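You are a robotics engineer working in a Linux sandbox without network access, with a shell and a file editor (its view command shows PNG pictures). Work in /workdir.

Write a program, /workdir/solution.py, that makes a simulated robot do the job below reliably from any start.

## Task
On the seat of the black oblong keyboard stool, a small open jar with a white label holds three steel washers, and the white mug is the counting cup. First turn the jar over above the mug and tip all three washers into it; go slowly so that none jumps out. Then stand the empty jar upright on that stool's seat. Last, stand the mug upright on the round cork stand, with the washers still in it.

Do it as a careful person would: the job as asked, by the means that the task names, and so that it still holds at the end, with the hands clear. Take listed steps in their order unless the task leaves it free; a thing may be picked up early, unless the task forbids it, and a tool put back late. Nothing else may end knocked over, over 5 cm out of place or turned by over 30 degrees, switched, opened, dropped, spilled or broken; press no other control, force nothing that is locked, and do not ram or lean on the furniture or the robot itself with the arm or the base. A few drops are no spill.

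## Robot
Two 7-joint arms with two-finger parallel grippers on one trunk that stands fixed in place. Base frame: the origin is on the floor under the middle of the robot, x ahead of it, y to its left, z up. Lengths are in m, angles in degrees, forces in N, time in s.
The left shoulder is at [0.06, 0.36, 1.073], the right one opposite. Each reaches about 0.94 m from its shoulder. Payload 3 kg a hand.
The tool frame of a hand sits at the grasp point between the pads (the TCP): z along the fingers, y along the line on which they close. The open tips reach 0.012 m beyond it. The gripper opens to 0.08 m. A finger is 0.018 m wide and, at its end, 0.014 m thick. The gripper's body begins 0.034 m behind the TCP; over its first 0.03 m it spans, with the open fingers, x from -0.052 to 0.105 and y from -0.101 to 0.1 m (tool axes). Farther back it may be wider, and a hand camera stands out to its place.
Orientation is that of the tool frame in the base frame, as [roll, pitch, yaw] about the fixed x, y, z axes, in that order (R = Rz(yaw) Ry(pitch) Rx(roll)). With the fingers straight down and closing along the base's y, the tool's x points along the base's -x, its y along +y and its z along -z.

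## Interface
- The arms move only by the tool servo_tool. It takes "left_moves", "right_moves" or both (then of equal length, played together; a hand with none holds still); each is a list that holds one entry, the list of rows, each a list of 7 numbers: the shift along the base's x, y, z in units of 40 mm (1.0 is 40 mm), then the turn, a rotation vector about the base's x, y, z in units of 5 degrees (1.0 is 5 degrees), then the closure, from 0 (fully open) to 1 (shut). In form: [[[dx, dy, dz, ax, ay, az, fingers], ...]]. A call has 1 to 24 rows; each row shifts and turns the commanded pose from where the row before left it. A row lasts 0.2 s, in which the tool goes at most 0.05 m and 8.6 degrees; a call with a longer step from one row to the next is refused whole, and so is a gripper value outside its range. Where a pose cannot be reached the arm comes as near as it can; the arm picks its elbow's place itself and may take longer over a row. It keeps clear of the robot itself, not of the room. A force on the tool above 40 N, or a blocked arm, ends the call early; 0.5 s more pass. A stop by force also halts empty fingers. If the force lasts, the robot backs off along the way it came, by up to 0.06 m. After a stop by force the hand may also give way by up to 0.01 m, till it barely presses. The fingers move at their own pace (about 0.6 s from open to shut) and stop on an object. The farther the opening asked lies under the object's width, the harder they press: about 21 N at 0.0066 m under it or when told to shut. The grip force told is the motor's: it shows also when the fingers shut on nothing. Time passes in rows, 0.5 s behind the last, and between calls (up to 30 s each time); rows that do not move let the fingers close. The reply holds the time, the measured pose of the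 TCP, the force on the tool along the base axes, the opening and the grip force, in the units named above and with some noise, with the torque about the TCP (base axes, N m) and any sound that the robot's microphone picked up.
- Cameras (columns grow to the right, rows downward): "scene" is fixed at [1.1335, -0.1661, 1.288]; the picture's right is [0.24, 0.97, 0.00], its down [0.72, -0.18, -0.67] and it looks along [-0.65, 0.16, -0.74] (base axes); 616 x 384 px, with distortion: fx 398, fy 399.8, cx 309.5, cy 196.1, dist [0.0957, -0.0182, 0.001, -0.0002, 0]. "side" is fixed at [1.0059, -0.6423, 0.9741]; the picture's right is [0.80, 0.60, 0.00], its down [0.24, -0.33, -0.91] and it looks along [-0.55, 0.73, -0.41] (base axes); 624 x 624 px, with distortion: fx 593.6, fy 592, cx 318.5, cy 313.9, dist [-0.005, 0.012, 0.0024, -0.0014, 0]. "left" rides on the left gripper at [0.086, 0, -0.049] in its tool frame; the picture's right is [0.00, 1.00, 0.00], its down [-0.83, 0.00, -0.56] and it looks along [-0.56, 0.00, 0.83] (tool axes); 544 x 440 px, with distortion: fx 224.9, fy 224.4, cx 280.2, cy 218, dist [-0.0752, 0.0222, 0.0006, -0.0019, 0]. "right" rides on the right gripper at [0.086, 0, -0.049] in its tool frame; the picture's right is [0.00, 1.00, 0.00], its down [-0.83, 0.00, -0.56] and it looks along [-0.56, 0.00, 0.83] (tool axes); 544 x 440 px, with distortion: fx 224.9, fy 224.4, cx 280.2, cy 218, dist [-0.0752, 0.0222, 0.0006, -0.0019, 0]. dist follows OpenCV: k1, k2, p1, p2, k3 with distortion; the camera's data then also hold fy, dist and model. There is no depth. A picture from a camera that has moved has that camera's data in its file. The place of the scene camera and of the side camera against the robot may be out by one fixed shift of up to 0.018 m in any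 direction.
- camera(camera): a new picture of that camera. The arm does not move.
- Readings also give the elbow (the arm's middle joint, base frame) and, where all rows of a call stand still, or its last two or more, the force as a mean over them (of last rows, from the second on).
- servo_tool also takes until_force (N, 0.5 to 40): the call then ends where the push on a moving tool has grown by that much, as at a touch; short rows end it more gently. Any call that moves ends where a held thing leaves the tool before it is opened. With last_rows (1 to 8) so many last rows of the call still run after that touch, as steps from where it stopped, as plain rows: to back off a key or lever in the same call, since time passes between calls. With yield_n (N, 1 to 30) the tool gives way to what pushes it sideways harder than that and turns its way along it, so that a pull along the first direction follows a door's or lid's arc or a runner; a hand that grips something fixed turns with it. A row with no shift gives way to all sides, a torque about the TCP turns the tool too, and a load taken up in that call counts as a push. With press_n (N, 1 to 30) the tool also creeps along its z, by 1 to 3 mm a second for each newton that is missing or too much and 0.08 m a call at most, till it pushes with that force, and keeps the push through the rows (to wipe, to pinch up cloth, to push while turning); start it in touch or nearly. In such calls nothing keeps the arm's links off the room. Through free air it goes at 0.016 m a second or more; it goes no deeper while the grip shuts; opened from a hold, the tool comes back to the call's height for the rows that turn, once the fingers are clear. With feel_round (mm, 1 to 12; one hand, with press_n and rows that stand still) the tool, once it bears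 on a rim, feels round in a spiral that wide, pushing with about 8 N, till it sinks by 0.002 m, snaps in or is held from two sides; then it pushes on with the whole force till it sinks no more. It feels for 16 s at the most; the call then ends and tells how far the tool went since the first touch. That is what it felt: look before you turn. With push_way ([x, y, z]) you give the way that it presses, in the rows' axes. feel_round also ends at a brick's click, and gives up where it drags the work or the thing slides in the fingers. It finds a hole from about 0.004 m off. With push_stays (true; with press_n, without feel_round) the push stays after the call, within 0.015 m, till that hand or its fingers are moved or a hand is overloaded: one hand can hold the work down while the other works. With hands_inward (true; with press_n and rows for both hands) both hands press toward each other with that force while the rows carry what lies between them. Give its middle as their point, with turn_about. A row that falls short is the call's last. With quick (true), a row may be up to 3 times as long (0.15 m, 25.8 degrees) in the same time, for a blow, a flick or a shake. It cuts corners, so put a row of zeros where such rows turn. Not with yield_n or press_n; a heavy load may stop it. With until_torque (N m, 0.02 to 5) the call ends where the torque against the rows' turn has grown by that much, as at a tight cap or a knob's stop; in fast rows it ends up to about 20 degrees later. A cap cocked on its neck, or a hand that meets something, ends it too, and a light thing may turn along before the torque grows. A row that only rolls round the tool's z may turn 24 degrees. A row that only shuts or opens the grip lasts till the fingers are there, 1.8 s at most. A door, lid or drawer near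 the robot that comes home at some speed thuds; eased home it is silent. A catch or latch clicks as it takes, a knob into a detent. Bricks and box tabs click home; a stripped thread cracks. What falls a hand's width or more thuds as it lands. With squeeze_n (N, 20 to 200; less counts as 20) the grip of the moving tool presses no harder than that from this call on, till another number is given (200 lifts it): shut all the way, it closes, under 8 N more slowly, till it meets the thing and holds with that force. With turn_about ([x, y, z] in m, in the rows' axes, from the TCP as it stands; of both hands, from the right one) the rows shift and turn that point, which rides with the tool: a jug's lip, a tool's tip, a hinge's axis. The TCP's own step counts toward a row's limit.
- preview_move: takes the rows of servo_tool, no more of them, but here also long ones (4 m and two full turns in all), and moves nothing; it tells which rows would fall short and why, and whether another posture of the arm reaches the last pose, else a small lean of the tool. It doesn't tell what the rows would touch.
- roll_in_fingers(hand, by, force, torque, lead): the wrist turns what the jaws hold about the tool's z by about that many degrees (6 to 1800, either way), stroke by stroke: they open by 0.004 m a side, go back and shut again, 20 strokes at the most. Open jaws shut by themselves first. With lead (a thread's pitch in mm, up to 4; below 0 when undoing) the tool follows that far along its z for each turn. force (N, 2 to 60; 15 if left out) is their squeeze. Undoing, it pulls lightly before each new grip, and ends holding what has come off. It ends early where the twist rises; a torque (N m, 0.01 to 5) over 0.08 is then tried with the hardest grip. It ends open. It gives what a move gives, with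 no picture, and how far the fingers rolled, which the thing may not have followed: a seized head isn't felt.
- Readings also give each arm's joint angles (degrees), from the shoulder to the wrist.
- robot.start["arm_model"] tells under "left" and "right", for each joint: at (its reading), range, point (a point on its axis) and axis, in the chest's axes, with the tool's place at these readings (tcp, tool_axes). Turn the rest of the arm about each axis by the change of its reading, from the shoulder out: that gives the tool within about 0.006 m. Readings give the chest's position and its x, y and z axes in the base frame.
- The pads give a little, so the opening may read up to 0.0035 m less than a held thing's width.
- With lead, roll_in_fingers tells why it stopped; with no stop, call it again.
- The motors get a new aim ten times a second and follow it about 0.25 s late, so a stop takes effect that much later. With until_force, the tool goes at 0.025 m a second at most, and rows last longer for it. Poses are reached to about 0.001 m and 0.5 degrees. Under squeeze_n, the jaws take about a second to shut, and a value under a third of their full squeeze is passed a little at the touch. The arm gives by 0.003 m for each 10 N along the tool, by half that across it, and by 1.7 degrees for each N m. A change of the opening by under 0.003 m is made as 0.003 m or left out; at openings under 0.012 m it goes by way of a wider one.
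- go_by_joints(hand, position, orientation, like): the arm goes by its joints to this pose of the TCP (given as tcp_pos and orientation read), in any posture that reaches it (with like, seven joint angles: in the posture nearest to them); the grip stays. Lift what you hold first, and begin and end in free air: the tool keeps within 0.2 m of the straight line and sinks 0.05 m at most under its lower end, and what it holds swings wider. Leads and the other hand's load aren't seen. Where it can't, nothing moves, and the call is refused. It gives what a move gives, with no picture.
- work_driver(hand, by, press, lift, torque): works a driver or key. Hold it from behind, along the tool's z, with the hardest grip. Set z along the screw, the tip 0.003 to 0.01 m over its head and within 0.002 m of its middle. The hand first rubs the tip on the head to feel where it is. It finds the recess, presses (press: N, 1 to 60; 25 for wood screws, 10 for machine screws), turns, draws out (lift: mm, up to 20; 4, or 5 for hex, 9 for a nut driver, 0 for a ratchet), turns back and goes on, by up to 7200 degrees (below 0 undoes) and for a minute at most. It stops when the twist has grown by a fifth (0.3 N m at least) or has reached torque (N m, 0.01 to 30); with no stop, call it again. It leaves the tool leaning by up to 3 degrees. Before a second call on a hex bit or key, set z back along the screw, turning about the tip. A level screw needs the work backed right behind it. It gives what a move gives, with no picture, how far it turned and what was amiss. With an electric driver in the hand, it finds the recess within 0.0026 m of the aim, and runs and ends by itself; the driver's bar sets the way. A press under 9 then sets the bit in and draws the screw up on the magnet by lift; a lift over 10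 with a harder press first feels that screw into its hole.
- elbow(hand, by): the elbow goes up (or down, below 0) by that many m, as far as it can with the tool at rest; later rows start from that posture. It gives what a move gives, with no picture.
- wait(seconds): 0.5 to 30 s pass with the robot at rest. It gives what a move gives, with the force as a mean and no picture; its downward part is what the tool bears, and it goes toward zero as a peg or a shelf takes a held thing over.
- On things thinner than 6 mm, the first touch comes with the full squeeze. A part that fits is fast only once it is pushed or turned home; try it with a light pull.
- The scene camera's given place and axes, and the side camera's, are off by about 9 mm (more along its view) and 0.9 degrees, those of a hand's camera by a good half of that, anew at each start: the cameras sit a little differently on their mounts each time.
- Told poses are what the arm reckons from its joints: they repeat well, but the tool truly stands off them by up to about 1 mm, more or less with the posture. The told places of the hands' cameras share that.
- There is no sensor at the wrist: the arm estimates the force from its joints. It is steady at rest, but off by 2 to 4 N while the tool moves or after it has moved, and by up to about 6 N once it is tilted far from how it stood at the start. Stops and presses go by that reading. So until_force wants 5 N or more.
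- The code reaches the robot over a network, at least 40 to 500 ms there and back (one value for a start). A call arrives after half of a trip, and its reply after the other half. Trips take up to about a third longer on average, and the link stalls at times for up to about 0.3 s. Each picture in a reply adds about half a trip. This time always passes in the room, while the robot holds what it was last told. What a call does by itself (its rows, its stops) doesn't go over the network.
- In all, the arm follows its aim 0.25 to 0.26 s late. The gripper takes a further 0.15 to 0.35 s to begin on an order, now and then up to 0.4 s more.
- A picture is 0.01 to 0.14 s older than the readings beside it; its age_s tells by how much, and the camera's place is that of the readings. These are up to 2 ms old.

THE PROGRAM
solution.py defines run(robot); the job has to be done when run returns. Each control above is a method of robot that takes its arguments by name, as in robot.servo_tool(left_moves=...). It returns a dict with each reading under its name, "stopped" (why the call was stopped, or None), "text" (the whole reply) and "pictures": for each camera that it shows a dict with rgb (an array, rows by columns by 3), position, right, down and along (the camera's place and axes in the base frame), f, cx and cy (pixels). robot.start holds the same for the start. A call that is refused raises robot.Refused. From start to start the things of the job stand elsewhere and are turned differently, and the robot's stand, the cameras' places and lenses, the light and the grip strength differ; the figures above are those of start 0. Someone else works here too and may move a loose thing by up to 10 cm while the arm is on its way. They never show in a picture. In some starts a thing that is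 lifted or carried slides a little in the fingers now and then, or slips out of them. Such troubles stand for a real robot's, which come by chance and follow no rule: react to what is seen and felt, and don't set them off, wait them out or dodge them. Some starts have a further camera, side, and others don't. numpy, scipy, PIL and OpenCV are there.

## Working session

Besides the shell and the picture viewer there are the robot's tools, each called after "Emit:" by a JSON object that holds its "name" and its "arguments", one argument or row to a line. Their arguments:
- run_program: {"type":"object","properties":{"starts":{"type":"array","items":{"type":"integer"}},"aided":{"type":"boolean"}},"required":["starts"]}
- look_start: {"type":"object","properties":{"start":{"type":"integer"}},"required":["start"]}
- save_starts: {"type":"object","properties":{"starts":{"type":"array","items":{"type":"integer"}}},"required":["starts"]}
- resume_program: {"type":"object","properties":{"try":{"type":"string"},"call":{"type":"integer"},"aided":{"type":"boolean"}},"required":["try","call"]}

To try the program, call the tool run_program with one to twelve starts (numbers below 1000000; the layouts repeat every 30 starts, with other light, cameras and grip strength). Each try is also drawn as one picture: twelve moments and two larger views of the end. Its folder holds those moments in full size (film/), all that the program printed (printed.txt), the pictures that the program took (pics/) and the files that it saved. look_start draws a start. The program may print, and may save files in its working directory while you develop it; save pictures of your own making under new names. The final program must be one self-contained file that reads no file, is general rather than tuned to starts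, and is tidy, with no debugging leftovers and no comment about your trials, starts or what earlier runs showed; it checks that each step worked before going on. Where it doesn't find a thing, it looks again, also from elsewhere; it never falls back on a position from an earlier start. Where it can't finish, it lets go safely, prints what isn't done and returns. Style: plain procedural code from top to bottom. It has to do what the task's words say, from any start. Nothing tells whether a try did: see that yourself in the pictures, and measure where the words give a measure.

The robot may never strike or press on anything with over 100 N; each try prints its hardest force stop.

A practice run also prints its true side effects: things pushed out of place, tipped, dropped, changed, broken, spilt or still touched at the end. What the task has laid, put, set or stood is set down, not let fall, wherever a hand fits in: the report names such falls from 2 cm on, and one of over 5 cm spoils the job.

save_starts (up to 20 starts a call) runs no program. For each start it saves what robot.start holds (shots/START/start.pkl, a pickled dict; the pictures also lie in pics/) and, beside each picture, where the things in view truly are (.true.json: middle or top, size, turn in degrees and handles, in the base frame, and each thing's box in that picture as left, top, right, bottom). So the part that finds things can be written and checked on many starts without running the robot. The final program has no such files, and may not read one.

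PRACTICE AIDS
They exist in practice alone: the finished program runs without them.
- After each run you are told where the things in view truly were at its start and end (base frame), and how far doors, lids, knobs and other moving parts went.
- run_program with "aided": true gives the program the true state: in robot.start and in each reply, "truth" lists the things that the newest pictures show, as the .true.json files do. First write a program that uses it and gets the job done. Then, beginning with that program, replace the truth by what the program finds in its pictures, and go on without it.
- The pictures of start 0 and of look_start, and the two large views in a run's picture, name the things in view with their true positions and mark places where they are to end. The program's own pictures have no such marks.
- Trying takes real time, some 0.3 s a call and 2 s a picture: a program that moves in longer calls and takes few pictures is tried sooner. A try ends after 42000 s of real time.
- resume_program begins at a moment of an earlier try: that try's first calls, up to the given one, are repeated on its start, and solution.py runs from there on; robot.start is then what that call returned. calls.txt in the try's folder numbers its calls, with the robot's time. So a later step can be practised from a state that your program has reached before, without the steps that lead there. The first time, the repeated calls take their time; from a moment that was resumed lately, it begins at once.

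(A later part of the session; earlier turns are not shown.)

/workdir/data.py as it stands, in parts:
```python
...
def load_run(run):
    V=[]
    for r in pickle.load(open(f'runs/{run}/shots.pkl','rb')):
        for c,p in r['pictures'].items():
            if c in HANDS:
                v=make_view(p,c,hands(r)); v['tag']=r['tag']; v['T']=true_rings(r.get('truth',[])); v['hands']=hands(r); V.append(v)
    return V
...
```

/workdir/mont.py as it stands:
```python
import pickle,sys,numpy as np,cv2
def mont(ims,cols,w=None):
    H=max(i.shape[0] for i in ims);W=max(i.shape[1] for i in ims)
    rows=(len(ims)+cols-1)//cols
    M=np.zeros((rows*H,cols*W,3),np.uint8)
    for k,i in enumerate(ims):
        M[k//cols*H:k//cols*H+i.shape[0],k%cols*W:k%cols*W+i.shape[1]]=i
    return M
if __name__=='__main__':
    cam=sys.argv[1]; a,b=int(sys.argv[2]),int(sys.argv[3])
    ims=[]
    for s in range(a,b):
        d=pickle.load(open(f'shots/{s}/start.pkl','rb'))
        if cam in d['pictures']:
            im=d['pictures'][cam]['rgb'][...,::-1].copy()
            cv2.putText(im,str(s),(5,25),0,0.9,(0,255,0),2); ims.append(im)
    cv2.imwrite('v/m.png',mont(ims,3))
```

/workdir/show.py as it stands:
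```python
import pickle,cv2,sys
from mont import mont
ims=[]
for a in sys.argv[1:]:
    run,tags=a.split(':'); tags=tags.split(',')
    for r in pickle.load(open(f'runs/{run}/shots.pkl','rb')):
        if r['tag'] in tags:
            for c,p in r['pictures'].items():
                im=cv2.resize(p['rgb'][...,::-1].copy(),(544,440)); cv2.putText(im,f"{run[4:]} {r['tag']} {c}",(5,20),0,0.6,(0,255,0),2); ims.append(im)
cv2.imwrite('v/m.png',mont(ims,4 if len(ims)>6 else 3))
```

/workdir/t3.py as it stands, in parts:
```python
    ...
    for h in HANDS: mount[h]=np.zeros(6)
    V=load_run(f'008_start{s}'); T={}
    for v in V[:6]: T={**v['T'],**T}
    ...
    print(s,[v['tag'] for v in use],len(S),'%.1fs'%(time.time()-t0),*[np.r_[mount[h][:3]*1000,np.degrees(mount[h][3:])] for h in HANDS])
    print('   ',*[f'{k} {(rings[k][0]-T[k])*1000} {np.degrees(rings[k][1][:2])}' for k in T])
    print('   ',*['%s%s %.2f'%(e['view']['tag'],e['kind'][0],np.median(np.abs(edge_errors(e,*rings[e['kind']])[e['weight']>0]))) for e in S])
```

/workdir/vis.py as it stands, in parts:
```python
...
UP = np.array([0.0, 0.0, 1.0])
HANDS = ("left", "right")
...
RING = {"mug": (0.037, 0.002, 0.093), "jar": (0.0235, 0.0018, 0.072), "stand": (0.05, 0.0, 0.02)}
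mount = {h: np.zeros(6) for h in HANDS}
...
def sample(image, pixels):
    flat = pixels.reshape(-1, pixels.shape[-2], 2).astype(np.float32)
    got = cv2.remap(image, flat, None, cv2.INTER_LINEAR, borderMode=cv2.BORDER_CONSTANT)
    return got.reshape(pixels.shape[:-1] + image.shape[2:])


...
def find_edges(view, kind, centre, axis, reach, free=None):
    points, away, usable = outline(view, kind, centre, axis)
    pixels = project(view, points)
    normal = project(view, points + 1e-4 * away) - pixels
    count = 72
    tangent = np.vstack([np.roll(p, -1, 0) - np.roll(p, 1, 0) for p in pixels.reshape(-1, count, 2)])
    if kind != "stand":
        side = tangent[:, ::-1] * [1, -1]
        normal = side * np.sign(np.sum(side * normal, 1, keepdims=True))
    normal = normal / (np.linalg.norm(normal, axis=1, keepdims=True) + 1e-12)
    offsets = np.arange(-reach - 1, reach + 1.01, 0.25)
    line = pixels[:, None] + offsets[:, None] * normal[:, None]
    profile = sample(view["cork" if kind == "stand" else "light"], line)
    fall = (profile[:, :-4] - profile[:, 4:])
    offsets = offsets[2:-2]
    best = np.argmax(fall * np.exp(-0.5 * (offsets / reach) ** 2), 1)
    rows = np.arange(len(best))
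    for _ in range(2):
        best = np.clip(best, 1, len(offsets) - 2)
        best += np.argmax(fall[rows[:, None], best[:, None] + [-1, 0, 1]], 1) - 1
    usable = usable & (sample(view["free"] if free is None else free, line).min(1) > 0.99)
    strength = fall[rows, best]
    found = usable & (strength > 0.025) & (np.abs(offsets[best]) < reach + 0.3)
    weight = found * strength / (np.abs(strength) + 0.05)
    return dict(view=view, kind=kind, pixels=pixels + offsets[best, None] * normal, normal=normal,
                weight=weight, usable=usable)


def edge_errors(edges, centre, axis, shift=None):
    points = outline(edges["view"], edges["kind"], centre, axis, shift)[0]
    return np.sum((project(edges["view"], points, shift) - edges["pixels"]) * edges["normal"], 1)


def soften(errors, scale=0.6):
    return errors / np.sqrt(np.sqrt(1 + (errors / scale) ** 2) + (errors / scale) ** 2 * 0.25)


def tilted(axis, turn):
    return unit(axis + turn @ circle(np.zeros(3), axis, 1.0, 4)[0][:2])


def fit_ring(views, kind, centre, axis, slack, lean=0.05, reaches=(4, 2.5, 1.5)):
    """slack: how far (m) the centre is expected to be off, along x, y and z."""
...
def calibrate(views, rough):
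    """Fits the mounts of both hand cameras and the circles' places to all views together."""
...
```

View /workdir/v/m.png

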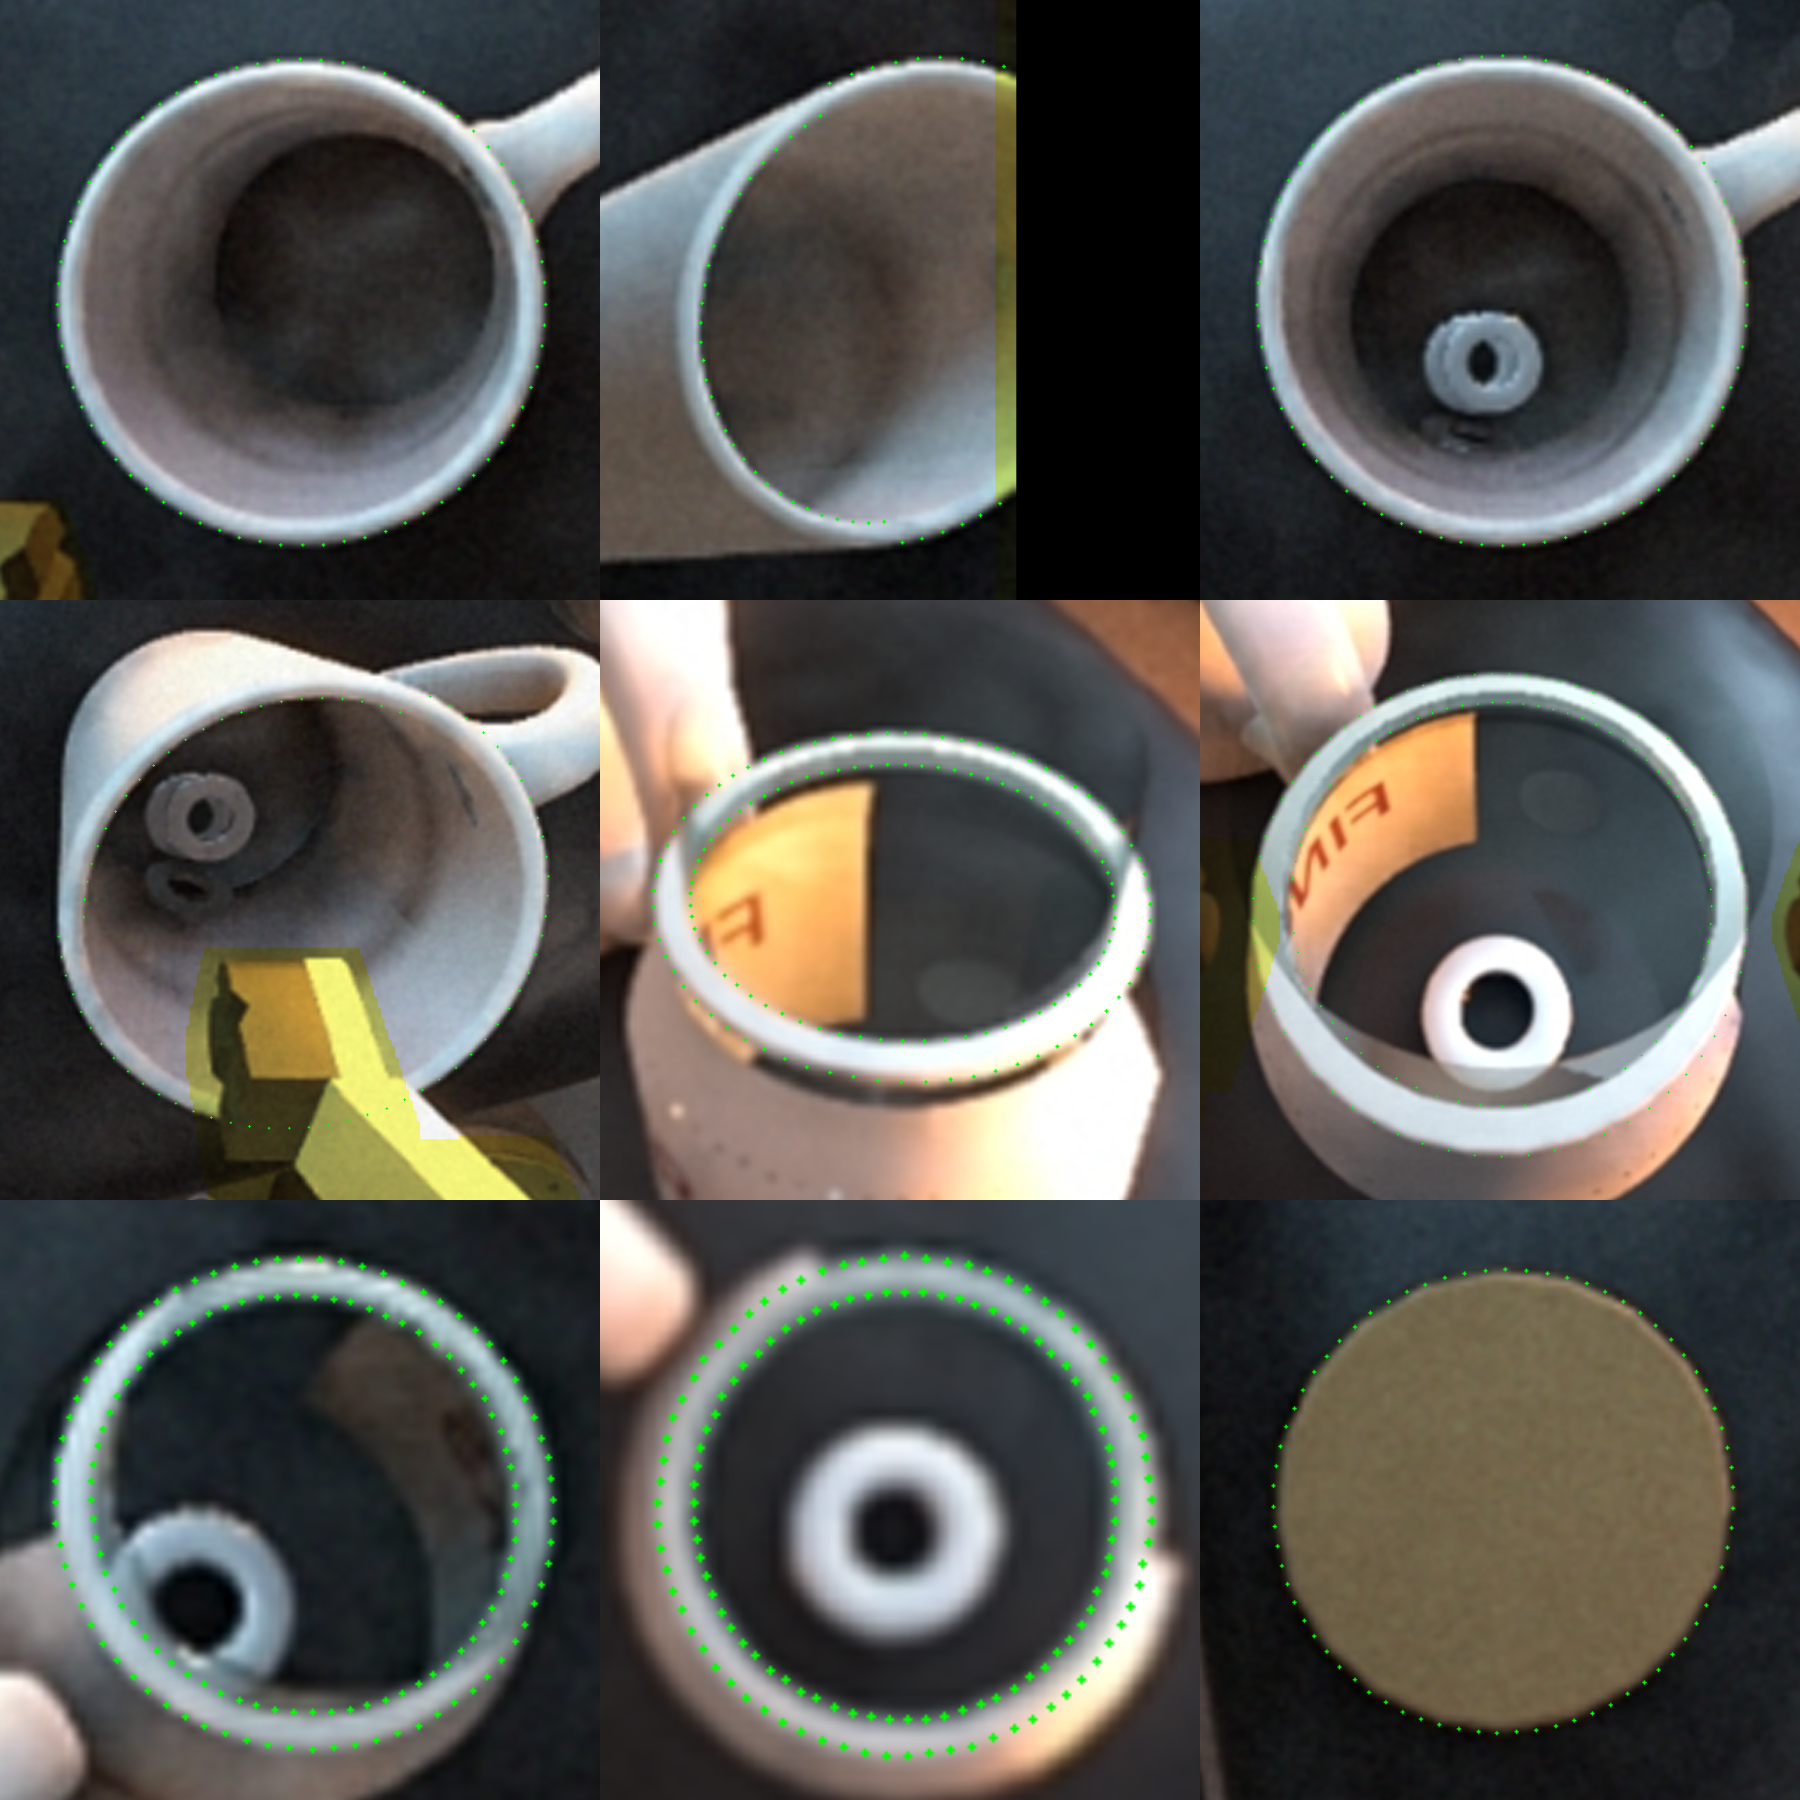

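```bash
cd /workdir && python3 - <<'EOF'
import re
s=open('vis.py').read()
s=s.replace('''    profile = sample(view["cork" if kind == "stand" else "light"], line)
    fall = (profile[:, :-4] - profile[:, 4:])
''','''    profile = np.exp(sample(view["cork" if kind == "stand" else "light"], line))
    fall = (profile[:, :-4] - profile[:, 4:]) / profile.mean(1, keepdims=True)
''')
open('vis.py','w').write(s)
EOF
cat > t5.py <<'EOF'
from data import *
import time,vis
np.set_printoptions(precision=2,suppress=True,linewidth=200)
R0=dict(RING)
for s in (0,3,5,7,8,9):
    RING.update(R0)
    for h in HANDS: mount[h]=np.zeros(6)
    V=load_run(f'008_start{s}'); T={}
    for v in V[:6]: T={**v['T'],**T}
    rings,S=calibrate(V[:6],T)
    for v in V[6:]:
        for k in T:
            if (v['tag'] in('R2','R3','R4') and k!='stand') or (v['tag'] in('M0','M1','R7','R8') and k!='jar' and s!=9):
                c,a,sh,n=fit_ring([v],k,*rings[k],[0.01]*3,reaches=(8,4,2.5,1.5))
                if sh>0.6 and n>35 and np.linalg.norm(c-rings[k][0])<0.012: S.append(find_edges(v,k,c,a,1.5))
    kinds=['mug','jar','stand']
    sigma = np.r_[np.tile([0.005] * 3 + [0.009] * 3, 2), np.tile([0.03] * 3 + [0.05] * 2, len(kinds)),[0.002]*6]
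    def unpack(x):
        for k,y in zip(kinds,x[27:].reshape(3,2)): RING[k]=(R0[k][0]+y[0],R0[k][1]+y[1],R0[k][2])
        return dict(zip(HANDS, x[:12].reshape(2, 6))), {k: (T[k] + y[:3], tilted(UP, y[3:])) for k, y in zip(kinds, x[12:27].reshape(-1, 5))}
    def cost(x, scale):
        shifts, rings = unpack(x)
        return np.concatenate([x / sigma] + [soften(edge_errors(e, *rings[e["kind"]], shifts[e["view"]["hand"]]), scale) * e["weight"] for e in S])
    x=np.zeros(33)
    for scale in (5.0, 0.6): x = least_squares(cost, x, x_scale=sigma, max_nfev=12, args=(scale,)).x
    sh,rings=unpack(x); mount.update(sh)
    print(s,*[np.r_[mount[h][:3]*1000,np.degrees(mount[h][3:])] for h in HANDS],*[f'{k} {np.array(RING[k][:2])*1000}' for k in kinds])
    print('   ',*[f'{k} {(rings[k][0]-T[k])*1000} {np.degrees(rings[k][1][:2])}' for k in kinds])
    print('   ',*['%s%s %.2f'%(e['view']['tag'],e['kind'][0],np.median(np.abs(edge_errors(e,*rings[e['kind']])[e['weight']>0]))) for e in S])
EOF
python3 t5.py; python3 - <<'EOF'
import json
for t in json.load(open('/workdir/shots/1/pics/000_left.true.json'))['things']:
    if t['name'] in('mug','small jar','washer','cork record stand') or 'stool' in t['name']: print(t)
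EOF
```

```text
0 [-2.53  2.96 -1.56 -0.16  0.37 -0.66] [ 4.05  0.7   5.85 -0.11 -0.11 -0.3 ] mug [37.9   2.07] jar [22.91  1.74] stand [49.45  0.  ]
    mug [ 1.28 -1.57  2.78] [ 0.85 -0.73] jar [ 2.45  0.91 -2.51] [3.96 0.04] stand [0.97 1.66 0.9 ] [0.38 4.8 ]
    startj 0.48 startm 0.19 starts 0.38 startj 0.18 startm 0.26 starts 0.32 L1j 0.21 L1m 0.18 L1s 0.30 L2j 0.25 L2m 0.18 L3m 0.31 L3s 0.25 R1j 0.36 R1m 0.17 R1s 0.27 R2j 0.26 R2m 0.24 R3j 0.33 R3m 0.13 R4j 0.40 R4m 0.18 R7m 0.28 R7s 0.49 R8m 0.21 R8s 0.28 M0m 0.30 M0s 0.40 M1m 0.24 M1s 0.33
3 [-1.29 -4.01  2.03 -0.11 -0.4   0.48] [ 3.77 -2.82 11.86 -0.18  0.32  0.45] mug [37.85  2.12] jar [22.89  1.79] stand [49.65  0.  ]
    mug [ 1.83 -2.7   2.87] [ 0.92 -0.72] jar [ 2.95 -0.02 -2.11] [3.78 0.25] stand [ 1.59 -0.44  0.61] [0.75 5.39]
    startj 0.43 startm 0.20 starts 0.33 startj 0.40 startm 0.34 starts 0.30 L1j 0.31 L1m 0.31 L1s 0.28 L2j 0.26 L2m 0.17 L3m 0.20 L3s 0.27 R1j 0.20 R1m 0.21 R1s 0.27 R2j 0.46 R2m 0.33 R3j 0.40 R3m 0.20 R4j 0.38 R4m 0.29 R7m 0.22 R7s 0.52 R8m 0.20 R8s 0.40 M0m 0.21 M0s 0.30 M1m 0.26 M1s 0.25 M0s 0.29 M1s 0.30
5 [-2.31  5.39 -6.63  0.07 -0.3   0.38] [ -1.49  -5.24 -10.78  -0.47  -0.82  -0.01] mug [37.79  2.2 ] jar [22.79  1.66] stand [49.5  0. ]
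    mug [ 1.68 -2.93  2.06] [ 0.74 -0.62] jar [ 2.57 -0.3  -1.68] [4.07 0.48] stand [ 2.   -0.68  0.44] [1.12 5.24]
    startj 0.50 startm 0.28 starts 0.20 startj 0.22 startm 0.44 starts 0.40 L1j 0.19 L1m 0.22 L1s 0.24 L2j 0.24 L2m 0.21 L3m 0.39 L3s 0.23 R1j 0.21 R1m 0.16 R1s 0.28 R2j 0.32 R2m 0.16 R3j 0.43 R3m 0.43 R4m 0.34 R7m 0.40 R7s 0.64 R8m 0.21 R8s 0.34 M0m 0.20 M0s 0.37 M1m 0.90 M1s 0.28
7 [-0.96 -3.03  2.3  -0.59 -0.22 -0.23] [ 6.19 -1.68  2.41 -0.32  0.47 -0.19] mug [38.07  2.  ] jar [23.01  1.74] stand [49.49  0.  ]
    mug [ 0.36 -2.2   1.18] [ 0.55 -0.69] jar [ 1.99 -0.09 -4.35] [3.91 0.23] stand [-0.61  1.12 -1.36] [0.55 5.15]
    startj 0.41 startm 0.37 starts 0.29 startj 0.37 startm 0.25 starts 0.54 L1j 0.24 L1m 0.22 L1s 0.31 L2j 0.24 L2m 0.28 L3m 0.85 L3s 0.26 R1j 0.26 R1m 0.17 R1s 0.23 R2j 0.36 R2m 0.21 R3j 0.30 R3m 0.19 R4j 0.28 R4m 0.26 R7m 0.20 R7s 0.26 R8m 0.13 R8s 0.24 M0m 0.32 M0s 0.17 M1m 0.29 M1s 0.33
8 [ 0.38 -3.49  4.51  0.73  0.44  0.17] [ 4.99 -1.2  -7.52 -0.26  0.24  0.17] mug [37.8   2.22] jar [22.8   1.74] stand [49.53  0.  ]
    mug [ 0.98 -4.1   2.64] [ 0.84 -0.48] jar [ 2.09 -1.22 -0.51] [ 3.6  -0.59] stand [ 0.83 -1.31  0.58] [1.02 5.45]
    startj 0.45 startm 0.43 starts 0.24 startj 0.23 startm 0.69 starts 0.47 L1j 0.18 L1m 0.19 L1s 0.17 L2j 0.25 L2m 0.24 L3m 0.35 L3s 0.21 R1j 0.29 R1m 0.40 R1s 0.42 R2j 0.49 R2m 0.37 R3j 0.51 R3m 0.28 R4m 0.92 R7m 0.31 R7s 0.42 R8m 0.24 R8s 0.31 M0m 0.20 M0s 0.28 M1m 0.35 M1s 0.24
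9 [ 0.48 -3.63 -0.26 -0.24 -0.51  0.33] [ 0.11  4.21  3.69  0.16 -0.78  0.24] mug [38.09  1.93] jar [23.05  1.72] stand [49.58  0.  ]
    mug [ 1.   -2.54  1.2 ] [ 0.81 -0.87] jar [ 2.11 -0.56 -4.69] [4.13 0.23] stand [ 1.38  1.08 -1.47] [0.85 4.74]
    startj 0.26 startm 0.17 starts 0.25 startj 0.19 startm 0.19 starts 0.31 L1j 0.23 L1m 0.22 L1s 0.25 L2j 0.23 L2m 0.24 L3m 0.25 L3s 0.16 R1j 0.17 R1m 0.14 R1s 0.18 R2j 0.32 R2m 0.22 R3j 0.33 R3m 0.16 R4j 0.30 R4m 0.20
{'name': 'small jar', 'centre': [0.652, -0.21, 0.509], 'size': [0.058, 0.058, 0.086], 'yaw': -90.0, 'tilt': 3, 'foot_top_z': [0.465, 0.554], 'box': [86, 160, 137, 203]}
{'name': 'mug', 'centre': [0.652, -0.121, 0.514], 'size': [0.116, 0.078, 0.095], 'yaw': -92.0, 'tilt': 1, 'foot_top_z': [0.465, 0.563], 'handles': [[0.65, -0.175, 0.521]], 'box': [120, 156, 193, 215]}
{'name': 'washer', 'centre': [0.65, -0.21, 0.472], 'size': [0.024, 0.024, 0.003], 'yaw': -90.0, 'tilt': 3, 'foot_top_z': [0.47, 0.474]}
{'name': 'washer', 'centre': [0.65, -0.21, 0.474], 'size': [0.024, 0.024, 0.003], 'yaw': -90.0, 'tilt': 3, 'foot_top_z': [0.472, 0.476]}
{'name': 'washer', 'centre': [0.65, -0.21, 0.477], 'size': [0.024, 0.024, 0.003], 'yaw': -90.0, 'tilt': 3, 'foot_top_z': [0.475, 0.479]}
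{'name': 'stool seat', 'top': [0.651, -0.102, 0.468], 'size': [0.4, 0.22], 'yaw': -100.0}
{'name': 'cork record stand', 'centre': [0.668, 0.084, 0.474], 'size': [0.1, 0.1, 0.02], 'yaw': -88.0, 'tilt': 4, 'foot_top_z': [0.46, 0.488], 'box': [241, 156, 290, 204]}
```

```bash
cd /workdir && grep -rh -i "short" runs/*/printed.txt runs/*/text.txt runs/*/log.txt 2>/dev/null | cut -c1-600 | head -12; cat runs/008_start3/text.txt | sort | uniq -c | sort -rn | head -20; cat runs/008_start3/calls.txt | head -70 | cut -c1-150; grep -n preview e1.py e2.py
```

```text
{'stopped': None, 'text': 'right hand would fall short: row 1 (row 1: joint 2, 5 at its end (1 is at the shoulder); short by 0.126 m and 16.0 degrees; another posture of the arm reaches the last pose)', 'right hand would fall short': 'row 1 (row 1: joint 2, 5 at its end (1 is at the shoulder); short by 0.126 m and 16.0 degrees; another posture of the arm reaches the last pose)', 'truth': [{'name': 'small jar', 'centre': [0.652, -0.16, 0.509], 'size': [0.058, 0.058, 0.086], 'yaw': -90.0, 'tilt': 3, 'foot_top_z': [0.465, 0.554]}, {'name': 'mug', 'centre': [0.652, -0.071, 0.514], 'size': [0.116, 
   TEXT left hand out of reach, approached as far as the arm can: row 17 (row 17: joint 2, 7 at its end (1 is at the shoulder); short by 0.004 m and 1.0 degrees)
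   TEXT left hand out of reach, approached as far as the arm can: row 7 (row 7: joint 2, 7 at its end (1 is at the shoulder); short by 0.004 m and 1.0 degrees)
   TEXT left hand out of reach, approached as far as the arm can: row 6 (row 6: joint 2, 7 at its end (1 is at the shoulder); short by 0.004 m and 1.0 degrees)
   TEXT left hand out of reach, approached as far as the arm can: row 6 (row 6: joint 2, 7 at its end (1 is at the shoulder); short by 0.004 m and 1.0 degrees)
   TEXT left hand out of reach, approached as far as the arm can: row 5 (row 5: joint 2, 7 at its end (1 is at the shoulder); short by 0.004 m and 0.0 degrees)
   TEXT left hand out of reach, approached as far as the arm can: row 5 (row 5: joint 2, 7 at its end (1 is at the shoulder); short by 0.004 m and 1.0 degrees)
   TEXT left hand out of reach, approached as far as the arm can: row 4 (row 4: joint 2, 7 at its end (1 is at the shoulder); short by 0.004 m and 0.0 degrees)
   TEXT left hand out of reach, approached as far as the arm can: row 4 (row 4: joint 2, 7 at its end (1 is at the shoulder); short by 0.004 m and 0.0 degrees)
   TEXT left hand out of reach, approached as far as the arm can: row 4 (row 4: joint 2, 7 at its end (1 is at the shoulder); short by 0.004 m and 0.0 degrees)
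   TEXT left hand out of reach, approached as far as the arm can: row 3 (row 3: joint 2, 7 at its end (1 is at the shoulder); short by 0.003 m and 0.0 degrees)
      1    TEXT stopped in row 9 (right hand): the force on the tool changed by as much as was asked; the commanded pose now lies on the row's line, as far along as the tool got
      1    TEXT stopped in row 7 (left hand): the force on the tool changed by as much as was asked; the commanded pose now lies on the row's line, as far along as the tool got
      1    TEXT stopped in row 5 (left hand): the held thing left the tool; the commanded pose is now the measured one
1 4.4 s go_by_joints
2 4.8 s camera
3 7.0 s servo_tool
4 7.4 s camera
5 10.6 s servo_tool
6 11.0 s camera
7 15.6 s go_by_joints
8 16.1 s camera
9 18.3 s servo_tool
10 18.7 s camera
11 20.6 s servo_tool
12 21.1 s camera
13 23.4 s servo_tool
14 23.8 s camera
15 26.2 s servo_tool
16 30.9 s servo_tool
17 31.3 s camera
18 32.0 s camera
19 36.3 s servo_tool
20 36.7 s camera
21 42.6 s servo_tool
22 43.0 s camera
23 43.7 s camera
24 49.6 s servo_tool
25 56.1 s servo_tool
26 58.1 s servo_tool
27 58.5 s camera
28 64.4 s servo_tool
29 68.9 s servo_tool
30 69.3 s camera
31 74.6 s servo_tool
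32 75.0 s camera
33 78.0 s servo_tool
34 79.6 s servo_tool
35 82.5 s servo_tool
36 82.9 s camera
37 85.2 s servo_tool
38 85.6 s camera
39 88.7 s servo_tool
40 89.0 s camera
41 91.1 s servo_tool
42 91.5 s camera
43 93.9 s servo_tool
44 95.4 s servo_tool
45 95.9 s camera
46 97.9 s servo_tool
47 98.3 s camera
48 100.3 s servo_tool
49 101.7 s servo_tool
50 102.2 s camera
51 104.2 s servo_tool
52 104.6 s camera
53 106.7 s servo_tool
54 107.1 s camera
55 109.4 s servo_tool
56 110.9 s servo_tool
57 111.3 s camera
58 114.0 s servo_tool
59 114.4 s camera
60 118.3 s servo_tool
61 118.7 s camera
62 119.3 s camera
63 121.8 s servo_tool
64 122.2 s camera
65 124.0 s servo_tool
66 126.0 s servo_tool
67 127.9 s servo_tool
68 128.4 s camera
69 129.0 s camera
```

```bash
cd /workdir && python3 show.py 008_start3:Pback,R6,R7,R8,M0,M1,M2,M3,M4,M5,M6,lost
```

```text
(no output)
```

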